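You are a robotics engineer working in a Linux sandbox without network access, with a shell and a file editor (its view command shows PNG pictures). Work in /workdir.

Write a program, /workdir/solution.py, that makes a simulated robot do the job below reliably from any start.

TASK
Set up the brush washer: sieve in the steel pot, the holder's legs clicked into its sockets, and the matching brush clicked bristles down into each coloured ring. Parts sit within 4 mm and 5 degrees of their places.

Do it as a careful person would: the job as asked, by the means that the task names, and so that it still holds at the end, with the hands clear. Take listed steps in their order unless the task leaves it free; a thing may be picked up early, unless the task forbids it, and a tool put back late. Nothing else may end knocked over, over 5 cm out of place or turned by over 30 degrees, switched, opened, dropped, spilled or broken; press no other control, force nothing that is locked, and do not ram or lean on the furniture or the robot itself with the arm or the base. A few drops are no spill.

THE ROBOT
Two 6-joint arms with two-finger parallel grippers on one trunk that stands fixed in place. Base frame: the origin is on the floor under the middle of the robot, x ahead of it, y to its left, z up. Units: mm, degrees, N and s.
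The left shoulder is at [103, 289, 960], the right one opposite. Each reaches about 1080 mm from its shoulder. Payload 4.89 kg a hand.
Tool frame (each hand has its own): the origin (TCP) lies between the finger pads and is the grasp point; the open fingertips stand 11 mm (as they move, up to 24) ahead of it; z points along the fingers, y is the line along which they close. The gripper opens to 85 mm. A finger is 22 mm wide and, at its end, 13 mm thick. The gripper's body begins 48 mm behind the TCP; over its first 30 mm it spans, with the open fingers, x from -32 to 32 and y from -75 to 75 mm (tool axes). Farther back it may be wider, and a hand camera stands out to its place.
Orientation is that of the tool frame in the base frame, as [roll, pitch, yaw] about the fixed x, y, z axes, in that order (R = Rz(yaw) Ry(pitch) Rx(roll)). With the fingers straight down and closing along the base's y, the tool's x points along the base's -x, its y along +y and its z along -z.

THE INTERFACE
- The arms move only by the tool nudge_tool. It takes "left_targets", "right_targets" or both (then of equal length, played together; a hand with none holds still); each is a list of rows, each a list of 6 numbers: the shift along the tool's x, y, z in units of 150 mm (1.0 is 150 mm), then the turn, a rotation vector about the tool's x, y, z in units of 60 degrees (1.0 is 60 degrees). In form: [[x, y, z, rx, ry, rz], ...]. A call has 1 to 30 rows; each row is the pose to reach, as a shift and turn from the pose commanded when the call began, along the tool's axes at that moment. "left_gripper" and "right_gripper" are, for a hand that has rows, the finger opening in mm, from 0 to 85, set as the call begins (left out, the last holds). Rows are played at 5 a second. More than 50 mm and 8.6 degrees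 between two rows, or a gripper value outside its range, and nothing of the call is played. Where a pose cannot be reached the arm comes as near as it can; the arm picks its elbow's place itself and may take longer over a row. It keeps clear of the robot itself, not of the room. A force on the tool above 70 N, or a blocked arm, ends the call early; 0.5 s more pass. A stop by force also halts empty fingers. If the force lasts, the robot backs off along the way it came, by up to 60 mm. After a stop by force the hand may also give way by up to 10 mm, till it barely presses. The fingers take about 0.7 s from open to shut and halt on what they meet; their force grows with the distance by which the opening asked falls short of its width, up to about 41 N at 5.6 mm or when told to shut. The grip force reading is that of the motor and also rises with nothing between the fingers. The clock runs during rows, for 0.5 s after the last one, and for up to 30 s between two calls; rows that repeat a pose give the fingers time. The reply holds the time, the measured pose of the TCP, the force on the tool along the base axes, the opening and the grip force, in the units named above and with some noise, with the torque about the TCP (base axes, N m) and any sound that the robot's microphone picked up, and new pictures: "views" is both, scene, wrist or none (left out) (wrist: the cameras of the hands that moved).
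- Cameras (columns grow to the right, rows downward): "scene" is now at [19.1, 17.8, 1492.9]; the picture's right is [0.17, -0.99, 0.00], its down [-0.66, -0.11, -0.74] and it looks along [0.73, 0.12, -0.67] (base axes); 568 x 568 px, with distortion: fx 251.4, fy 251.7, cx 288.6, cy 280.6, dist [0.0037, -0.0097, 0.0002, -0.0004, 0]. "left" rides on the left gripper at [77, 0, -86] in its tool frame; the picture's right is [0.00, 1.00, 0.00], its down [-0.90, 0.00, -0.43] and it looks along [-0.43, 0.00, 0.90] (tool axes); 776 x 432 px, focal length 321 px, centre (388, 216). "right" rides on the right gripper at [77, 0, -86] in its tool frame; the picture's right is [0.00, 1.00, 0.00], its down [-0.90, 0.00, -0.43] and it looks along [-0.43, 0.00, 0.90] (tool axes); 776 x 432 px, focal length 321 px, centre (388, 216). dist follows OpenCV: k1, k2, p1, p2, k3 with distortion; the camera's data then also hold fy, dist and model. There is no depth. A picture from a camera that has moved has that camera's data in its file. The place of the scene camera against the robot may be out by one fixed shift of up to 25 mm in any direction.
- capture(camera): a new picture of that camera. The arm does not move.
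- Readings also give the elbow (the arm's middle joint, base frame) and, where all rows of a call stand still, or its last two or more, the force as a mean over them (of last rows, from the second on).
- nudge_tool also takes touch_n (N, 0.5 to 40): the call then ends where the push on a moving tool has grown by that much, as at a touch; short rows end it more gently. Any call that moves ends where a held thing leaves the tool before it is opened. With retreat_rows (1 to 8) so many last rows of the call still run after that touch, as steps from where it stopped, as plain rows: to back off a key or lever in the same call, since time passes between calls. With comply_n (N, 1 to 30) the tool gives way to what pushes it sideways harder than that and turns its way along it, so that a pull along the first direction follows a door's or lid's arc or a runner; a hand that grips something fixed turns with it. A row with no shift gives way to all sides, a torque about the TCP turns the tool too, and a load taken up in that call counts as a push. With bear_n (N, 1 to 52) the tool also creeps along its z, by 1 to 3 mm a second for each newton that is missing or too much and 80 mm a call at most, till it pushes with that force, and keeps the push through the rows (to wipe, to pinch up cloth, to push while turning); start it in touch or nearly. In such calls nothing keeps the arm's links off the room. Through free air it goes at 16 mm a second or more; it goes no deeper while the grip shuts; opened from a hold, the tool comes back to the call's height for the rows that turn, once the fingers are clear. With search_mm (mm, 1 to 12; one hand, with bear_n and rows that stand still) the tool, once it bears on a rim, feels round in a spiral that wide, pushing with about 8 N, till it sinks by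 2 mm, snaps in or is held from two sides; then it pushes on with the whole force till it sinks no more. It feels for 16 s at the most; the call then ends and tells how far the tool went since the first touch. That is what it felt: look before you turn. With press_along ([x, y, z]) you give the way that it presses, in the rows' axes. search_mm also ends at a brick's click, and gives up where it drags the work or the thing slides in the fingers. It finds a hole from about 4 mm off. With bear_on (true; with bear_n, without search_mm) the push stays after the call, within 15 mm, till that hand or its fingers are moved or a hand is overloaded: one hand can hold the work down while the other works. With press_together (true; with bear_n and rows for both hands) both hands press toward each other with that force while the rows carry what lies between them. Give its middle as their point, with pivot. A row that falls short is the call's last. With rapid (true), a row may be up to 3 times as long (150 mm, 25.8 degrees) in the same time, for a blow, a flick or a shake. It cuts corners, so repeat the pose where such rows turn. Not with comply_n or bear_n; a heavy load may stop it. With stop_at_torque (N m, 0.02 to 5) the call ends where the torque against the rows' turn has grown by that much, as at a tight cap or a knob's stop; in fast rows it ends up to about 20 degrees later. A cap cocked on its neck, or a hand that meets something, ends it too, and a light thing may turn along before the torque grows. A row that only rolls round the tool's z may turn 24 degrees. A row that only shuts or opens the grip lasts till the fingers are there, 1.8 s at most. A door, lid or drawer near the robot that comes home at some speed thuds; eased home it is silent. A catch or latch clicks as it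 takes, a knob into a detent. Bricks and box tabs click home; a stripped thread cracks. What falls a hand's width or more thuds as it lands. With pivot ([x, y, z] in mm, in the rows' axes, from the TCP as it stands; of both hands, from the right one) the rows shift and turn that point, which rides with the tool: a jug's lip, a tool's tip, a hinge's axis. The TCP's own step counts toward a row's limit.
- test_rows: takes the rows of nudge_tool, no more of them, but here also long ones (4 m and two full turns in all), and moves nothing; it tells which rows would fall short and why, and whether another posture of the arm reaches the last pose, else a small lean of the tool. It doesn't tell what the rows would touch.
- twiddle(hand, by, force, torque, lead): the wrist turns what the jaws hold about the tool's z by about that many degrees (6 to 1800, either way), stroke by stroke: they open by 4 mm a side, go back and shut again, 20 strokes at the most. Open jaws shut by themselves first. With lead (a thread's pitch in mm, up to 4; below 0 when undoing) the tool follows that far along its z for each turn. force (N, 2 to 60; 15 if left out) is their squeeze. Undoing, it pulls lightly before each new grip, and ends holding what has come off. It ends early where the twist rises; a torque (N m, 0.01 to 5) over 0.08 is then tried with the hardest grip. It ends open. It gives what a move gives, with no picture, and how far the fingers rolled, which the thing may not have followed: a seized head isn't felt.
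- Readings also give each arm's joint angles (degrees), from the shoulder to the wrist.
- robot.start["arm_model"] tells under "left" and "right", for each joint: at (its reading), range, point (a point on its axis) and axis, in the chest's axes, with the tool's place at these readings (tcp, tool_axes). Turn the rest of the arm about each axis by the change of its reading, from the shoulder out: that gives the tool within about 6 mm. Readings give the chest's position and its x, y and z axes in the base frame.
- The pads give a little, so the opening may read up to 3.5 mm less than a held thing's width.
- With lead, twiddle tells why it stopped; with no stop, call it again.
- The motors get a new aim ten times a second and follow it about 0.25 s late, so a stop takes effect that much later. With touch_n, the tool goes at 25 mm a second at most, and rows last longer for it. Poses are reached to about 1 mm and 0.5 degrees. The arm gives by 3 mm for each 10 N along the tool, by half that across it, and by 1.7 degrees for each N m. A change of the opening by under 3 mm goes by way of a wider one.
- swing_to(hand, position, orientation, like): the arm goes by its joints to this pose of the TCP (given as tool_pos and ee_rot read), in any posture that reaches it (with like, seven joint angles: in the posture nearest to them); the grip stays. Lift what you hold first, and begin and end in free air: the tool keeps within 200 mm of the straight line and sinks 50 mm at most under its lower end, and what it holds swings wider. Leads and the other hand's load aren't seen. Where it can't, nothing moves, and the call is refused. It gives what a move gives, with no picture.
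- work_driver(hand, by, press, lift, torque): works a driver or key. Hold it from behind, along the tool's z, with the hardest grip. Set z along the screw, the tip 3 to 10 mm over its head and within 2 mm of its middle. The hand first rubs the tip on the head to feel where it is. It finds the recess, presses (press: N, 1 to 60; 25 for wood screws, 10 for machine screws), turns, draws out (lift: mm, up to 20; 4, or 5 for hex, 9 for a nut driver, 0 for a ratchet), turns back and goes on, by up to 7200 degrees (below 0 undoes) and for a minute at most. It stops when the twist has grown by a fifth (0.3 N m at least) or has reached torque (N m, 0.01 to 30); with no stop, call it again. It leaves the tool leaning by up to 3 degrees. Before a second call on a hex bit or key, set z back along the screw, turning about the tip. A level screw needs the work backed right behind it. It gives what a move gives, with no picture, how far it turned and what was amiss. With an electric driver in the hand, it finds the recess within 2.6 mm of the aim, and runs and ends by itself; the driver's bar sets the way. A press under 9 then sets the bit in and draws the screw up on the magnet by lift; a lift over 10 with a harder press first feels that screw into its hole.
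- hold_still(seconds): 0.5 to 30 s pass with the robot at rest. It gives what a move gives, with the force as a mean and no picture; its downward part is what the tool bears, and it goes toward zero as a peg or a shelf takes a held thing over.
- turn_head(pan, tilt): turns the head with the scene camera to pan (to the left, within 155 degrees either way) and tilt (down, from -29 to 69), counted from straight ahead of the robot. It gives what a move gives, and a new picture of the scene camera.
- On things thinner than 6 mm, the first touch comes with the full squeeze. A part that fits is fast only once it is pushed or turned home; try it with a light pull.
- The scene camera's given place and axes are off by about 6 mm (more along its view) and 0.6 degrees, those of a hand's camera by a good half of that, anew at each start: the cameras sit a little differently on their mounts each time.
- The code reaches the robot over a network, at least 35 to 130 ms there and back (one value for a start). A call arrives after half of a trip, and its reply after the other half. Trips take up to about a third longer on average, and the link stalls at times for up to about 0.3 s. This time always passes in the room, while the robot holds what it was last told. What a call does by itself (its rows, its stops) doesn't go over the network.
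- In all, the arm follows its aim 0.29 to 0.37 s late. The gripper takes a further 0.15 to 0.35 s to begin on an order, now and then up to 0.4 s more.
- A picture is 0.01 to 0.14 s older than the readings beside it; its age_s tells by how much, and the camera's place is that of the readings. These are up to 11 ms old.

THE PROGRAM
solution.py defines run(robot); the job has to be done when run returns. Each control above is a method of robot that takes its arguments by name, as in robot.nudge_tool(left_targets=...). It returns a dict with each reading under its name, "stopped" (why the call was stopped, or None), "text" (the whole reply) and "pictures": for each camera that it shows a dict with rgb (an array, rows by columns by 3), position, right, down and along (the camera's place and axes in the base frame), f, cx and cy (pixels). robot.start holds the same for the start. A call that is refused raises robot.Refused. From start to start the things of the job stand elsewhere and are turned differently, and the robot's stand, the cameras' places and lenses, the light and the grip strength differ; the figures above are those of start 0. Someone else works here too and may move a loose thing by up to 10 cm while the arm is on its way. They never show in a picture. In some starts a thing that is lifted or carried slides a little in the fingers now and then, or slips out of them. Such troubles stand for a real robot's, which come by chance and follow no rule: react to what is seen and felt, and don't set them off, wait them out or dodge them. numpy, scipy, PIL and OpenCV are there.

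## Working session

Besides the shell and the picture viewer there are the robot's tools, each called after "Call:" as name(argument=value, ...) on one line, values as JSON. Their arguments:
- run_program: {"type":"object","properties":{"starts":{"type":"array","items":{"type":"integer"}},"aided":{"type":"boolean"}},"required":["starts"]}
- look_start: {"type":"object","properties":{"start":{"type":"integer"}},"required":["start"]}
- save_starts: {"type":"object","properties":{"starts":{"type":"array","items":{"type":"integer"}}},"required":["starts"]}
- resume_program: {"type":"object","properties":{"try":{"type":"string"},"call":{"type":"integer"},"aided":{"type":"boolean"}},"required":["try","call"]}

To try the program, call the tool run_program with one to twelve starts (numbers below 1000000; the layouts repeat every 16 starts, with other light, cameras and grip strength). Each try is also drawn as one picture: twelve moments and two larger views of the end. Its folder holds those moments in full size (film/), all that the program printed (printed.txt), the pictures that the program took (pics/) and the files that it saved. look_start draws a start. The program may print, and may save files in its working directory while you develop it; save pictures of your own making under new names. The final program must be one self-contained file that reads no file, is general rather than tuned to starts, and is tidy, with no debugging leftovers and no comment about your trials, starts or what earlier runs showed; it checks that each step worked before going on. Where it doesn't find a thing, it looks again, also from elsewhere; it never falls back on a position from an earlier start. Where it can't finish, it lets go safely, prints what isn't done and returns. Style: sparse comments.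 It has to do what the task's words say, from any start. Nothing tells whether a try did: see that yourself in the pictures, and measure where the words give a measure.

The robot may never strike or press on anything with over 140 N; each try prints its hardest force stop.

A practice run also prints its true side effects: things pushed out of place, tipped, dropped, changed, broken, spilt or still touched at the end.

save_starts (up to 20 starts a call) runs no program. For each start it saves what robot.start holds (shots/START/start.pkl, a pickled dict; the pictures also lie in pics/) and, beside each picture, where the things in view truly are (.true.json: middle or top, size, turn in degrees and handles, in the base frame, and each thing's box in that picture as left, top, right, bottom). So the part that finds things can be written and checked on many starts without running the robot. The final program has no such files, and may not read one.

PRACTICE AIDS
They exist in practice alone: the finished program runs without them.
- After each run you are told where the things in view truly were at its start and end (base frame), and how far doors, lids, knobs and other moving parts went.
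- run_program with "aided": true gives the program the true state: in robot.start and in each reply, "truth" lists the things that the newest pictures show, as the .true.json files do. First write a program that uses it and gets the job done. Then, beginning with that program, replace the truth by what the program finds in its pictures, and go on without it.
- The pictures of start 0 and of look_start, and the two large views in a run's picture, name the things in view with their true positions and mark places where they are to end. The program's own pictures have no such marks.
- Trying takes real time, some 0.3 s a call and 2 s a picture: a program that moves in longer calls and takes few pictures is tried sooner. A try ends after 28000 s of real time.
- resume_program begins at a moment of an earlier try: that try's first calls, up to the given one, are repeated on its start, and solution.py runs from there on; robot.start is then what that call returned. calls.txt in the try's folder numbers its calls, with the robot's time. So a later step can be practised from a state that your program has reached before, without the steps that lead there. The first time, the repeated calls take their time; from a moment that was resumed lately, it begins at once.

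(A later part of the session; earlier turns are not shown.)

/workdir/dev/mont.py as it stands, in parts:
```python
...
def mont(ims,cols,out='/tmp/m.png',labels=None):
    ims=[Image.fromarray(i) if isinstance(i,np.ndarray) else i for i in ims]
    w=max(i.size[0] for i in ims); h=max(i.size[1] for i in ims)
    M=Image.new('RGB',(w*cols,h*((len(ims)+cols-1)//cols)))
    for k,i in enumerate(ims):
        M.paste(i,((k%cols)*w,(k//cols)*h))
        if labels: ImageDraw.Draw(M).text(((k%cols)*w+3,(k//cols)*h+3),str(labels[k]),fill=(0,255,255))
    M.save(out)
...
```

View /tmp/m.png

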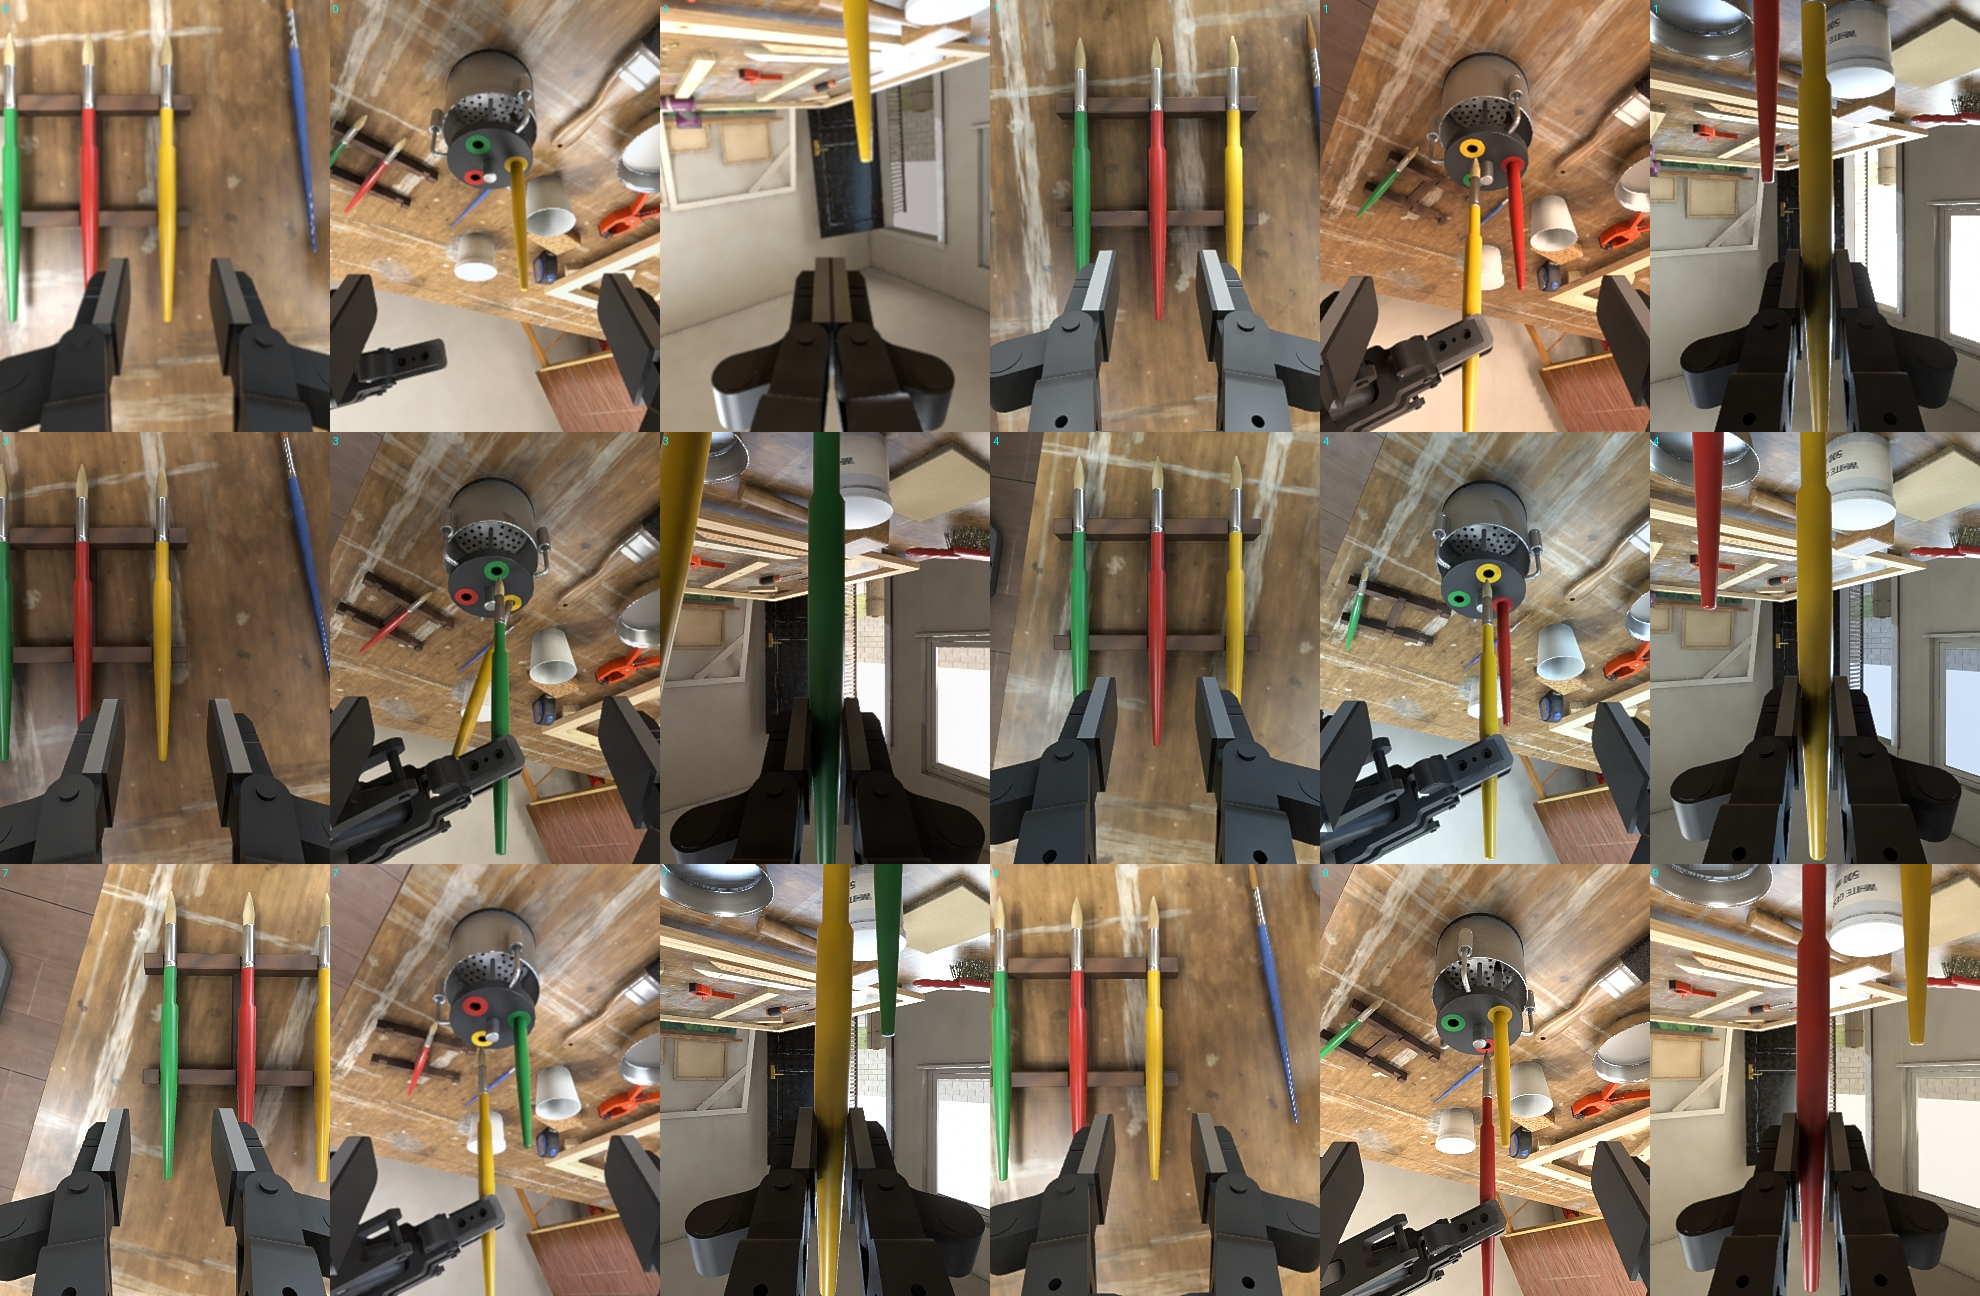

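```bash
cd /workdir && ls -la . dev runs | head -100 && cat dev/explib.py dev/kin.py dev/meas.py dev/mont.py
```

```text
.:
total 36
drwxr-xr-x  7 agent agent 4096 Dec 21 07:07 .
drwxr-xr-x 22 root  root  4096 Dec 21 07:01 ..
drwxr-xr-x  2 agent agent 4096 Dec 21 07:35 dev
drwxr-xr-x  2 agent agent 4096 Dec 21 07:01 pics
drwxr-xr-x 17 agent agent 4096 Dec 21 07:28 runs
drwxr-xr-x 18 agent agent 4096 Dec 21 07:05 shots
-rw-r--r--  1 agent agent 6996 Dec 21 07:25 solution.py
drwxr-xr-x  3 agent agent 4096 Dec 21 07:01 start0

dev:
total 60
drwxr-xr-x 2 agent agent 4096 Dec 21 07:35 .
drwxr-xr-x 7 agent agent 4096 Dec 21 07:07 ..
-rw-r--r-- 1 agent agent  949 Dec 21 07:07 e1.py
-rw-r--r-- 1 agent agent 4635 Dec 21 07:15 e2.py
-rw-r--r-- 1 agent agent 6996 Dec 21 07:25 e3.py
-rw-r--r-- 1 agent agent 2191 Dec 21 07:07 explib.py
-rw-r--r-- 1 agent agent 1703 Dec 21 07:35 geo.py
-rw-r--r-- 1 agent agent 2331 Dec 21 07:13 kin.py
-rw-r--r-- 1 agent agent 2499 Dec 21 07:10 meas.py
-rw-r--r-- 1 agent agent  668 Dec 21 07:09 mont.py
-rw-r--r-- 1 agent agent  427 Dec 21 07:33 q.py
-rw-r--r-- 1 agent agent  811 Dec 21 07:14 reach.py
-rw-r--r-- 1 agent agent  438 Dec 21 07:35 tl.py

runs:
total 68
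drwxr-xr-x 17 agent agent 4096 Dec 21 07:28 .
drwxr-xr-x  7 agent agent 4096 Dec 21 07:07 ..
drwxr-xr-x  3 agent agent 4096 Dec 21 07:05 002_start1
drwxr-xr-x  4 agent agent 4096 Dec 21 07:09 003_start13
drwxr-xr-x  4 agent agent 4096 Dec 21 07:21 004_start13
drwxr-xr-x  4 agent agent 4096 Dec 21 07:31 005_start0
drwxr-xr-x  4 agent agent 4096 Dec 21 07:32 005_start1
drwxr-xr-x  4 agent agent 4096 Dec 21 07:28 005_start10
drwxr-xr-x  4 agent agent 4096 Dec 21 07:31 005_start11
drwxr-xr-x  4 agent agent 4096 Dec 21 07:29 005_start2
drwxr-xr-x  4 agent agent 4096 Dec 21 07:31 005_start3
drwxr-xr-x  4 agent agent 4096 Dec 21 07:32 005_start4
drwxr-xr-x  4 agent agent 4096 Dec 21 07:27 005_start5
drwxr-xr-x  4 agent agent 4096 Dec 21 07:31 005_start6
drwxr-xr-x  4 agent agent 4096 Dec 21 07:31 005_start7
drwxr-xr-x  4 agent agent 4096 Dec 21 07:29 005_start8
drwxr-xr-x  4 agent agent 4096 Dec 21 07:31 005_start9
import numpy as np, pickle, json
from scipy.spatial.transform import Rotation as Rot
def unit(v): v=np.asarray(v,float); return v/np.linalg.norm(v)
def rpy(a): return Rot.from_euler('xyz',a,degrees=True).as_matrix()
def Rz(a): return Rot.from_euler('z',a,degrees=True).as_matrix()
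def Ry(a): return Rot.from_euler('y',a,degrees=True).as_matrix()
def Rx(a): return Rot.from_euler('x',a,degrees=True).as_matrix()
DOWN=np.diag([-1.,1,-1])
CAMP=np.array([77,0,-86.]); CAMA=unit([-0.4305,0,0.9026])
LOG=[]
class Bot:
    def __init__(s,robot):
        s.r=robot; s.last=robot.start; s.n=0
    def pose(s,h): return np.array(s.last[h+'_tool_pos'],float), rpy(s.last[h+'_ee_rot'])
    def note(s,res,tag=''):
        s.last=res; LOG.append((tag,res)); return res
    def move(s,h,p,R=None,grip=None,step=45,astep=8,views=None,hold=1,tag='',**kw):
        p0,R0=s.pose(h)
        if R is None: R=R0
        d=R0.T@(np.asarray(p,float)-p0); w=Rot.from_matrix(R0.T@R).as_rotvec(degrees=True)
        n=int(max(1,np.ceil(np.linalg.norm(d)/step),np.ceil(np.linalg.norm(w)/astep)))
        if n+hold>30:
            s.move(h,(p0+p)/2,R0@Rot.from_rotvec(w/2,degrees=True).as_matrix(),grip,step,astep,hold=0)
            return s.move(h,p,R,grip,step,astep,views,hold,tag,**kw)
        rows=[list(np.r_[d*t/150,w*t/60]) for t in list(np.arange(1,n+1)/n)+[1]*hold]
        a={h+'_targets':[[float(x) for x in r] for r in rows]}
        if grip is not None: a[h+'_gripper']=grip
        if views: a['views']=views
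        res=s.note(s.r.nudge_tool(**a,**kw),tag)
        p1,R1=s.pose(h)
        print(tag,h,'t',res['time_s'],'err',np.round(p1-p,1),round(Rot.from_matrix(R1.T@R).magnitude()*57.3,2),'F',res[h+'_contact_force'],'w',res[h+'_grip_width'],res[h+'_finger_force'],'stop',res['stopped'],'q',res[h+'_joint angles'])
        return res
    def look(s,h,target,dist,R,tag=''):
        p=np.asarray(target,float)-R@(CAMP+CAMA*dist)
        return s.move(h,p,R,views='wrist',hold=2,tag=tag)
    def save(s):
        pickle.dump(LOG,open('log.pkl','wb'))
def truth(robot,name):
    t=robot.start['truth']
    if isinstance(t,dict): t=t.get('things',t)
    for x in t:
        if x['name']==name: return x
import numpy as np,pickle
from explib import *
class Kin:
    def __init__(s,start,h):
        m=start['arm_model'][h]; k=[0,1,3,4,5,6]
        s.k=k; s.at=np.array(m['at'])[k]; s.range=np.array(m['range'])[k]; s.pt=np.array(m['point'])[k]+start['chest position']; s.ax=np.array(m['axis'])[k]
        s.tcp=np.array(m['tcp'])+start['chest position']; s.R=np.array(m['tool_axes']).T
    def fk(s,q):
        R=np.eye(3); t=np.zeros(3); P=[];A=[]
        Rs=Rot.from_rotvec(s.ax*(q-s.at)[:,None],degrees=True).as_matrix()
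        for pt,ax,Q in zip(s.pt,s.ax,Rs):
            P.append(R@pt+t); A.append(R@ax)
            t=t+R@(pt-Q@pt); R=R@Q
        return R@s.tcp+t,R@s.R,np.array(P),np.array(A)
    def ik(s,p,R,q):
        q=np.array(q,float)
        for i in range(60):
            p0,R0,P,A=s.fk(q)
            e=np.r_[p-p0,200*Rot.from_matrix(R@R0.T).as_rotvec()]
            if np.linalg.norm(e)<.3: return q
            J=np.vstack([np.cross(A,p0-P).T,200*A.T])
            d=np.degrees(np.linalg.solve(J.T@J+100*np.eye(6),J.T@e)); d*=min(1,20/np.abs(d).max())
            q=np.clip(q+d,s.range[:,0],s.range[:,1])
        return None
if __name__=='__main__':
    import json
    L=pickle.load(open('../runs/003_start13/log.pkl','rb')); st=pickle.load(open('../shots/13/start.pkl','rb'))
    for h in ('left','right'):
        K=Kin(st,h)
        print([np.round(K.fk(np.array(r[h+'_joint angles'])[K.k])[0]-r[h+'_tool_pos'],1).tolist() for t,r in L[::3]])
    for s in range(16):
        st=pickle.load(open(f'../shots/{s}/start.pkl','rb')); T={t['name']:t for t in json.load(open(f'../shots/{s}/pics/000_scene.true.json'))['things']}
        KL,KR=Kin(st,'left'),Kin(st,'right'); P=np.array(T['steel pot']['centre']); Y=T['yellow bristle brush']
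        f=lambda q:None if q is None else np.round(q).astype(int).tolist()
        az=np.degrees(np.arctan2(P[1]+420,P[0]-60)); azl=np.degrees(np.arctan2(P[1]-420,P[0]-60))
        a=Y['yaw']-90; d=np.array([np.cos(np.radians(a)),np.sin(np.radians(a)),0])
        print(s,'L0',f(KL.ik(np.r_[P[:2],985],DOWN,KL.at)),'L15',f(KL.ik(np.r_[P[:2],985],Rz(azl)@Ry(-15)@DOWN,KL.at)),
          'pick',f(KR.ik(np.array(Y['centre'])-55*d+[0,0,11],Rz(a)@Ry(-25)@DOWN,KR.at)),
          'ins',f(KR.ik(np.r_[P[:2],1100]+Rz(az)@[27,0,0],Rz(az)@Ry(-65)@Rz(170)@DOWN,KR.at+[0,0,0,0,0,120])))
import pickle,cv2,numpy as np
from scipy.optimize import least_squares
from explib import *
from mont import *
L=pickle.load(open('../runs/003_start13/log.pkl','rb'))
D={t:r for t,r in L}
def cam(p,cal=np.zeros(6)):
    R=np.stack([p['right'],p['down'],p['along']],1); u,_,v=np.linalg.svd(R); R=u@v
    return p['position']+R@cal[:3], R@Rot.from_rotvec(cal[3:],degrees=True).as_matrix()
def proj(p,X,cal=np.zeros(6)):
    c,R=cam(p,cal); Y=(np.asarray(X,float)-c)@R
    return Y[...,:2]/Y[...,2:]*p['f']+[p['cx'],p['cy']]
def tri(obs,cal=np.zeros(6),x0=(750,300,850)):
    r=least_squares(lambda X:np.concatenate([proj(p,X,cal)-uv for p,uv in obs]),x0); return np.round(r.x,1),np.round(np.abs(r.fun).max(),2)
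def m2px(name,k,x,y):
    tags=[t for t,r in L if t.startswith(name)]
    return D[tags[k]]['pictures']['left'], np.array([(x-600*(k%3)+.5)/2.5-.5+268,(y-550*(k//3)+.5)/2.5-.5+106])
if __name__=='__main__':
    F={'y':('holder',[(0,315,223),(1,917,177),(2,1515,287),(3,232,846),(4,962,821),(5,1512,785)]),
    'g':('holder',[(0,170,316),(1,767,280),(2,1371,349),(4,776,832),(5,1388,863)]),
    'r':('holder',[(0,327,381),(1,931,359),(2,1527,389),(3,390,890),(5,1522,918)]),
    'knob':('holder',[(0,268,351),(1,869,272),(2,1469,410),(3,293,961),(4,873,925),(5,1473,889)]),
    'footA':('holder',[(0,171,72),(2,1351,44),(3,119,739),(5,1386,651)]),
    'footB':('holder',[(0,452,204),(2,1660,162),(3,382,591),(4,1036,787),(5,1633,765)]),
    'sA':('pot',[(0,137,144),(1,741,54),(2,1329,265),(3,69,956),(4,860,711),(5,1361,714)]),
    'sB':('pot',[(0,524,337),(1,1122,260),(2,1711,387),(3,419,829),(4,1072,986),(5,1683,873)]),
    'sC':('pot',[(0,183,509),(1,757,482),(2,1393,479),(4,696,993),(5,1396,1020)]),
    'sk':('sieve',[(0,296,362),(1,909,265),(2,1505,402),(3,303,952),(4,903,932),(5,1504,892)]),
    'sb':('sieve',[(0,297,238),(2,1506,194),(3,303,743),(4,903,753),(5,1503,789)]),
    }
    O={k:[m2px(n,*o) for o in ob] for k,(n,ob) in F.items()}
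    X0=np.array([tri(o)[0] for o in O.values()])
    def f(v):
        return np.concatenate([proj(p,v[6+3*i:9+3*i],v[:6])-uv for i,o in enumerate(O.values()) for p,uv in o]+[v[:3]/3*.4,v[3:6]/.35*.4])
    r=least_squares(f,np.r_[np.zeros(6),X0.ravel()]); cal=r.x[:6]; print(cal,r.fun.std())
    for k,o in O.items(): print(k,tri(o),tri(o,cal))
    for t,r in L:
        for h,p in r['pictures'].items():
            R=rpy(r[h+'_ee_rot']); print(t,np.round(R.T@(p['position']-r[h+'_tool_pos']),2),np.round(R.T@p['along'],4),p['age_s'])
import sys,glob,numpy as np
from PIL import Image, ImageDraw
def mont(ims,cols,out='/tmp/m.png',labels=None):
    ims=[Image.fromarray(i) if isinstance(i,np.ndarray) else i for i in ims]
    w=max(i.size[0] for i in ims); h=max(i.size[1] for i in ims)
    M=Image.new('RGB',(w*cols,h*((len(ims)+cols-1)//cols)))
    for k,i in enumerate(ims):
        M.paste(i,((k%cols)*w,(k//cols)*h))
        if labels: ImageDraw.Draw(M).text(((k%cols)*w+3,(k//cols)*h+3),str(labels[k]),fill=(0,255,255))
    M.save(out)
def crop(rgb,cx,cy,w,h,z):
    return Image.fromarray(rgb).crop((int(cx-w/2),int(cy-h/2),int(cx-w/2)+w,int(cy-h/2)+h)).resize((int(w*z),int(h*z)),Image.BICUBIC)
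```

```bash
cd /workdir && cat dev/e3.py
```

```text
import numpy as np, pickle
from scipy.spatial.transform import Rotation as Rot
def rpy(a): return Rot.from_euler('xyz',a,degrees=True).as_matrix()
def Rz(a): return Rot.from_euler('z',a,degrees=True).as_matrix()
def Ry(a): return Rot.from_euler('y',a,degrees=True).as_matrix()
def rv(R): return Rot.from_matrix(R).as_rotvec(degrees=True)
def rm(w): return Rot.from_rotvec(w,degrees=True).as_matrix()
DOWN=np.diag([-1.,1,-1]); CAMP=np.array([77,0,-86.]); CAMA=np.array([-0.4305,0,0.9026]); Z=np.array([0,0,1.])
LOG=[]; TR={}
class Slip(Exception): pass
def note(res,tag):
    LOG.append((tag,res))
    for x in res.get('truth',[]) or []: TR[x['name']]=x
    return res
class Arm:
    def __init__(s,robot,h):
        s.r=robot; s.h=h; s.last=robot.start; s.p,s.R=s.meas()
    def meas(s): return np.array(s.last[s.h+'_tool_pos'],float),rpy(s.last[s.h+'_ee_rot'])
    def go(s,p,R=None,grip=None,step=35,astep=7,hold=1,pic=False,tag='',pivot=np.zeros(3),**kw):
        p=np.asarray(p,float); R=s.R if R is None else R; h=s.h
        w=rv(s.R.T@R); a=s.p+s.R@pivot; b=p+R@pivot
        n=int(max(1,np.ceil(max(np.linalg.norm(b-a)+np.radians(np.linalg.norm(w))*np.linalg.norm(pivot),np.linalg.norm(p-s.p))/step),np.ceil(np.linalg.norm(w)/astep)))
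        poses=[]
        for t in list(np.arange(1,n+1)/n)+[1]*hold:
            Q=s.R@rm(w*t); poses.append((a+(b-a)*t-Q@pivot,Q))
        while poses:
            part,poses=poses[:30],poses[30:]
            arg={h+'_targets':[[float(v) for v in np.r_[s.R.T@(x-s.p)/150,rv(s.R.T@Q)/60]] for x,Q in part]}
            if grip is not None: arg[h+'_gripper']=grip
            if pic and not poses: arg['views']='wrist'
            res=s.last=note(s.r.nudge_tool(**arg,**kw),tag); m,M=s.meas()
            if res['stopped']:
                d=part[-1][0]-s.p; d/=np.linalg.norm(d)+1e-9; s.p=s.p+d*(d@(m-s.p))
                if 'changed by as much' not in res['stopped']: s.p,s.R=m,M
            else: s.p,s.R=part[-1]
            print(tag,h,res['time_s'],'err',np.round(m-s.p,1),np.round(rv(M@s.R.T),1),'z',m[2],'F',res[h+'_contact_force'],'w',res[h+'_grip_width'],res[h+'_finger_force'],(res['stopped'] or '')[:170].replace('the force on the tool changed by as much as was asked; the commanded pose now lies on the row\'s line, as far along as the tool got','TOUCH'),res.get('heard',''))
            if res['stopped']:
                if 'changed by as much' not in res['stopped']: raise Slip()
                break
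        return res
    def look(s,target,dist,R,tag,**kw):
        return s.go(np.asarray(target,float)-R@(CAMP+CAMA*dist),R,pic=True,hold=2,tag=tag,**kw)
def origin(n,off):
    t=TR[n]; return (np.array(t['centre'])-Rz(t['yaw'])@[0,off,0])*[1,1,0],t['yaw']+90
def run(robot):
    try: job(robot)
    except Slip:
        for c in ('left','right','scene'): note(robot.capture(camera=c),'slip')
        print(TR)
    pickle.dump(LOG,open('log.pkl','wb'))
def job(robot):
    note(robot.start,'start')
    L,R=Arm(robot,'left'),Arm(robot,'right')
    R.go([650,-130,1130],Ry(-15)@DOWN,pic=True,hold=2,tag='surveyR')
    L.go([650,350,1130],Ry(-15)@DOWN,pic=True,hold=2,tag='surveyL')
    H,hy=origin('brush holder',8)
    L.look(H+868*Z,200,DOWN,'cal0')
    L.look(H+868*Z,200,Rz(-60)@Ry(-15)@DOWN,'cal1')
    L.look(H+868*Z,260,Rz(50)@Ry(-10)@DOWN,'cal2')
    P,py=origin('steel pot',7)
    L.go(P+990*Z,DOWN,pic=True,hold=2,tag='pot',grip=50)
    S,_=origin('round sieve',0)
    L.go(S+960*Z,DOWN,pic=True,hold=2,tag='s_above')
    S,_=origin('round sieve',0)
    L.go(S+925*Z,DOWN,pic=True,hold=2,tag='s_near')
    S,_=origin('round sieve',0)
    L.go(S+888*Z,step=15,tag='s_at'); L.go(L.p,grip=0,hold=5,tag='s_grip')
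    L.go(S+980*Z,step=20,tag='s_up')
    P,py=origin('steel pot',7)
    L.go(P+[0,110,980],pic=True,hold=2,tag='s_side'); print(TR['round sieve'])
    P,py=origin('steel pot',7)
    L.go(P+980*Z,pic=True,hold=2,tag='s_over'); print(TR['round sieve'])
    P,py=origin('steel pot',7)
    L.go(P+900*Z,step=5,touch_n=4,tag='s_in'); L.go(P+880*Z,step=1,touch_n=3,tag='s_touch')
    L.go(L.p,grip=40,hold=4,tag='s_open'); L.go(P+985*Z,pic=True,hold=2,tag='s_done'); print(TR['round sieve'])
    H,hy=origin('brush holder',8); P,py=origin('steel pot',7)
    R0=Rz((hy+180+60)%120-60)@DOWN
    L.go(H+960*Z,R0,pic=True,hold=2,tag='h_above',grip=50)
    H,hy=origin('brush holder',8); R0=Rz((hy+180+60)%120-60)@DOWN
    L.go(H+925*Z,R0,pic=True,hold=2,tag='h_near')
    H,hy=origin('brush holder',8); R0=Rz((hy+180+60)%120-60)@DOWN
    L.go(H+895*Z,R0,step=15,tag='h_at'); L.go(L.p,grip=0,hold=5,tag='h_grip')
    L.go(H+990*Z,step=20,tag='h_up')
    R1=Rz((py+180+60)%120-60)@DOWN
    L.go(P+[0,0,990]+R1@[0,120,0],R1,pic=True,hold=2,tag='h_side'); print(TR['brush holder'])
    P,py=origin('steel pot',7); R1=Rz((py+180+60)%120-60)@DOWN
    L.go(P+985*Z,R1,pic=True,hold=2,tag='h_over'); print(TR['brush holder'])
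    L.go(P+940*Z,step=2,touch_n=5,tag='h_touch')
    for i in range(5):
        r=L.go(L.p-3*Z,step=1.5,tag='h_push')
        if 'heard' in r: break
    L.go(L.meas()[0],tag='h_unload'); L.go(L.p,grip=50,hold=4,tag='h_open'); L.go(L.p+45*Z,pic=True,hold=2,tag='h_done'); print(TR['brush holder'])
    if TR['brush holder']['foot_top_z'][1]>946: return
    P,py=origin('brush holder',8)
    rings={c:P+Rz(py+a)@[27,0,0]+923*Z for c,a in (('red',300),('yellow',60),('green',180))}
    az=np.degrees(np.arctan2(P[1]+420,P[0]-60)); u=Rz(az)@[1,0,0]
    L.look(P+990*Z,290,Rz(az-90)@Ry(-30)@DOWN,'watch',grip=85)
    R.look(P+923*Z,260,Rz(az)@Ry(-35)@DOWN,'calR')
    for c in sorted(rings,key=lambda c:-rings[c]@u):
        n=c+' bristle brush'; al=25
        for up,tag in ((130,'b_above'),(45,'b_near')):
            Y=TR[n]; a=Y['yaw']-90; d=Rz(a)@[1,0,0]
            Q=Rz(a+180)@Ry(al)@DOWN
            if np.hypot(Y['centre'][0]-55*d[0]-60,Y['centre'][1]-55*d[1]+420)>915: Q=Ry(-10)@Q
            p=np.array(Y['centre'])-57*d-Q@[0,0,12]
            R.go(p+up*Z,Q,grip=32,pic=True,hold=2,tag=tag)
        R.go(p,step=15,tag='b_at'); R.go(p,grip=0,hold=5,tag='b_grip')
        R.go(p+40*Z,step=15,hold=0,tag='b_up'); R.go(p+90*Z-50*d,tag='b_back')
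        tip=Q.T@(168.5*d)+[0,0,12]; R2=Rz(az)@Ry(al-90)@DOWN
        R.go(P-110*u+960*Z-R2@tip,R2,pivot=tip,pic=True,hold=2,tag='b_stage'); note(robot.capture(camera='left'),'b_stageW'); print(TR[n])
        R.go(rings[c]+30*Z-R2@tip,tag='b_fwd')
        R.go(rings[c]+8*Z-R2@tip,pic=True,hold=2,tag='b_over'); note(robot.capture(camera='left'),'b_overW'); print(TR[n])
        if TR[n]['tilt']>2: raise Slip()
        R.go(R.p-35*Z,step=3,touch_n=6,tag='b_enter'); R.go(rings[c]-76*Z-R2@tip,step=5,touch_n=6,tag='b_in')
        for i in range(7):
            r=R.go(R.p-3*Z,step=1.5,tag='b_push')
            if 'heard' in r or r['right_contact_force'][2]>14: break
        R.go(R.meas()[0],tag='b_unload'); R.go(R.p,grip=32,hold=4,tag='b_open'); R.go(R.p-R2@[0,0,100],step=20,pic=True,tag='b_done'); note(robot.capture(camera='left'),'b_doneW'); print(TR[n])
```

```bash
cd /workdir/dev && cat > show.py <<'E'
import sys,pickle
from mont import *
# show.py cam tag[,tag..] cols starts...
cam,tags,cols=sys.argv[1],sys.argv[2].split(','),int(sys.argv[3]); ims=[];lab=[]
for s in sys.argv[4:]:
    L=pickle.load(open(f'../runs/005_start{s}/log.pkl','rb'))
    for tag in tags:
        for t,r in L:
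            if t==tag and cam in r['pictures']: ims.append(r['pictures'][cam]['rgb']); lab.append(f'{s} {t}'); break
mont(ims,cols,'/tmp/m.png',lab)
E
python show.py left surveyL,cal0,pot,s_above,s_side,s_over,h_side,h_over 2 4
```

```text
(no output)
```

View /tmp/m.png

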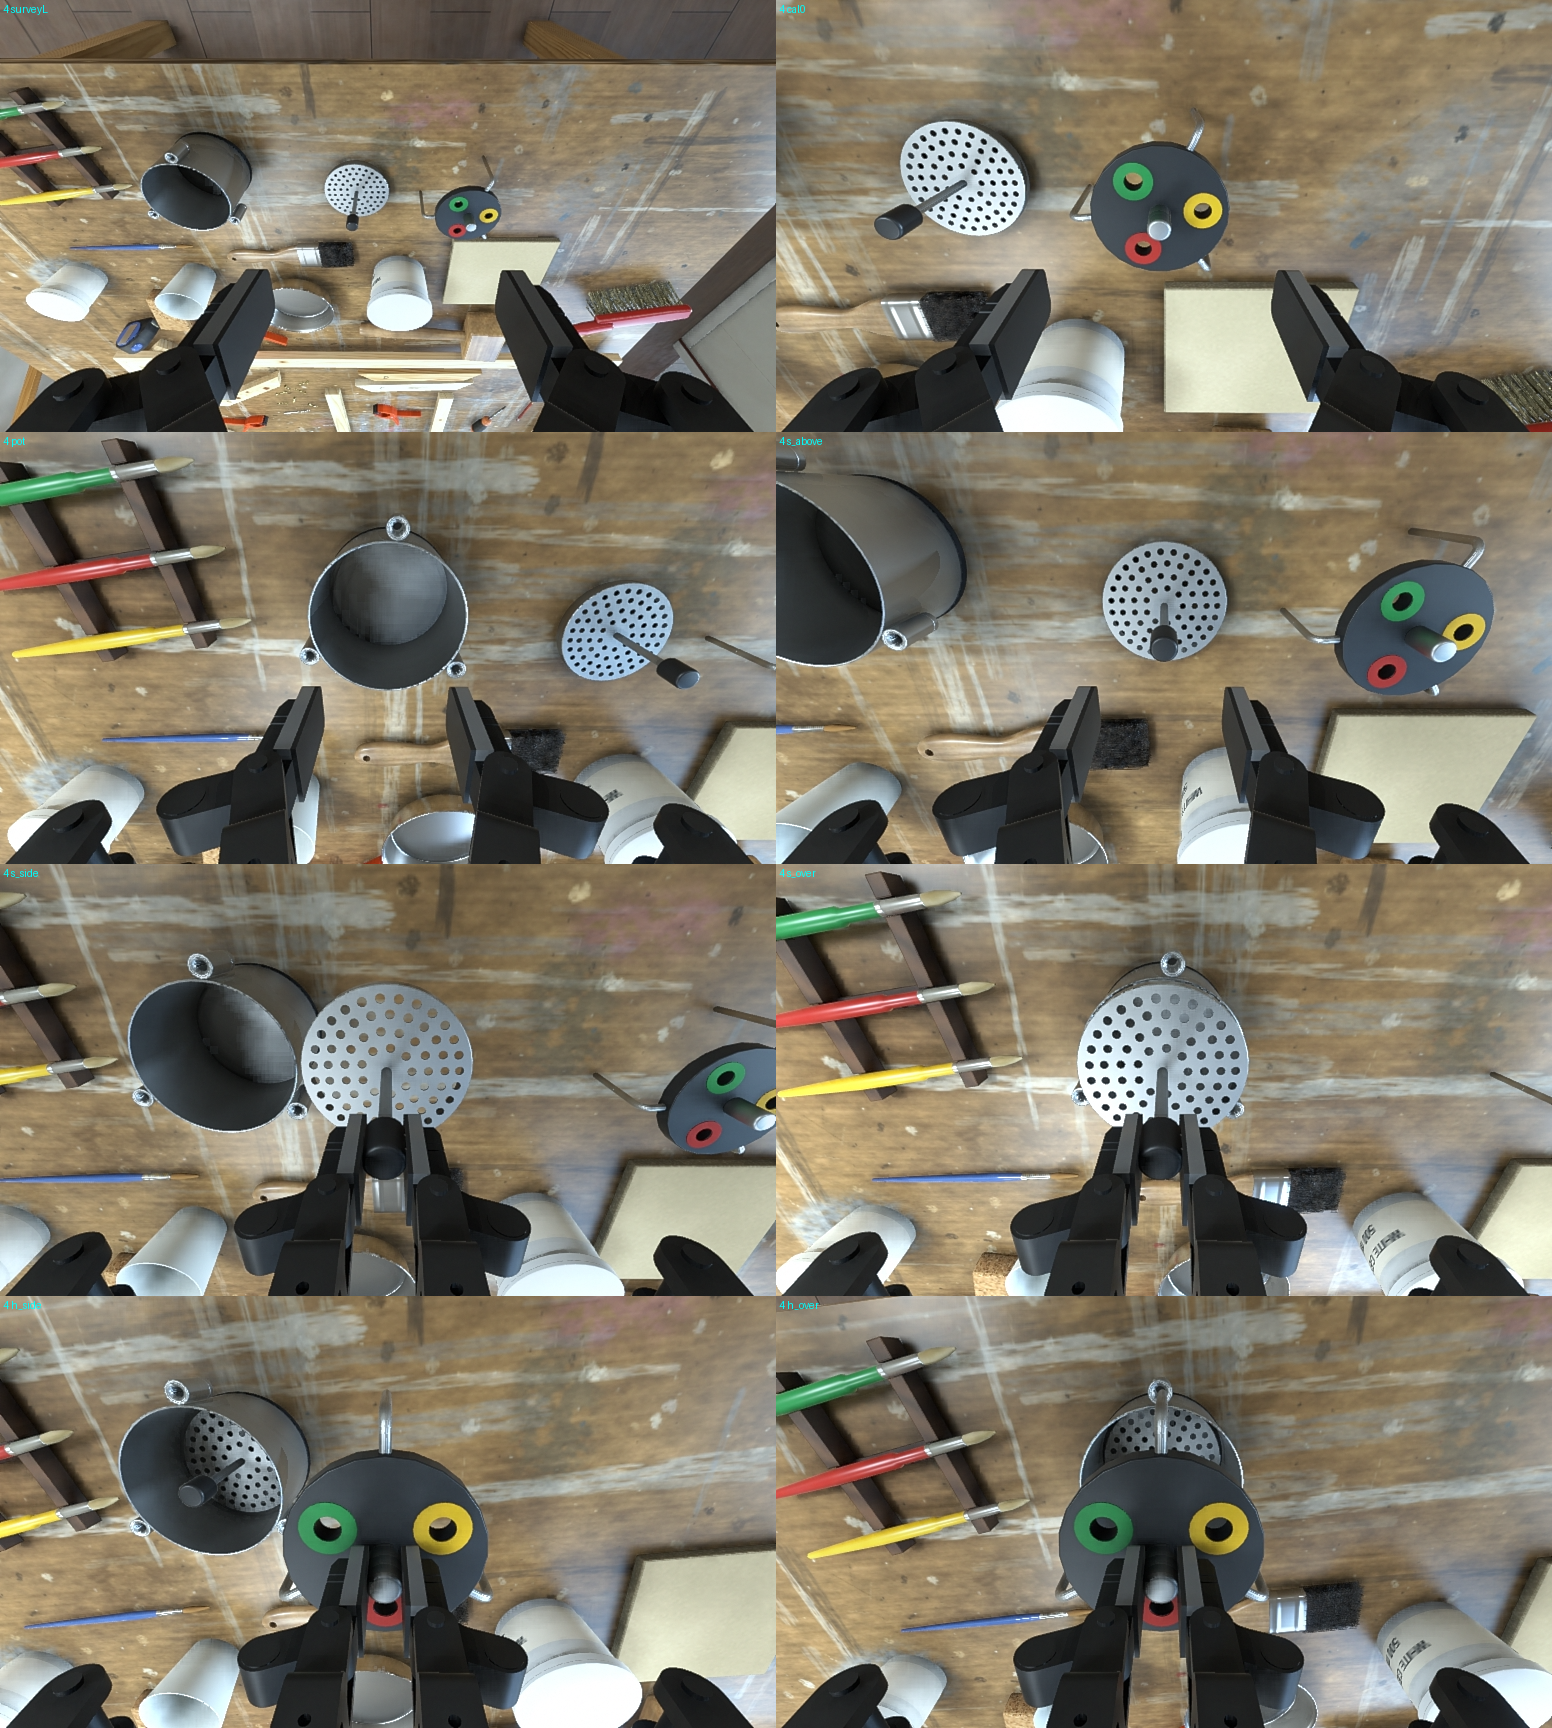

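```bash
cd /workdir/dev && python show.py left surveyL 3 0 1 2 3 4 5 6 7 8 9 10 11 && cp /tmp/m.png /tmp/m1.png && python show.py right surveyR 3 0 1 2 3 4 5 6 7 8 9 10 11
```

```text
(no output)
```

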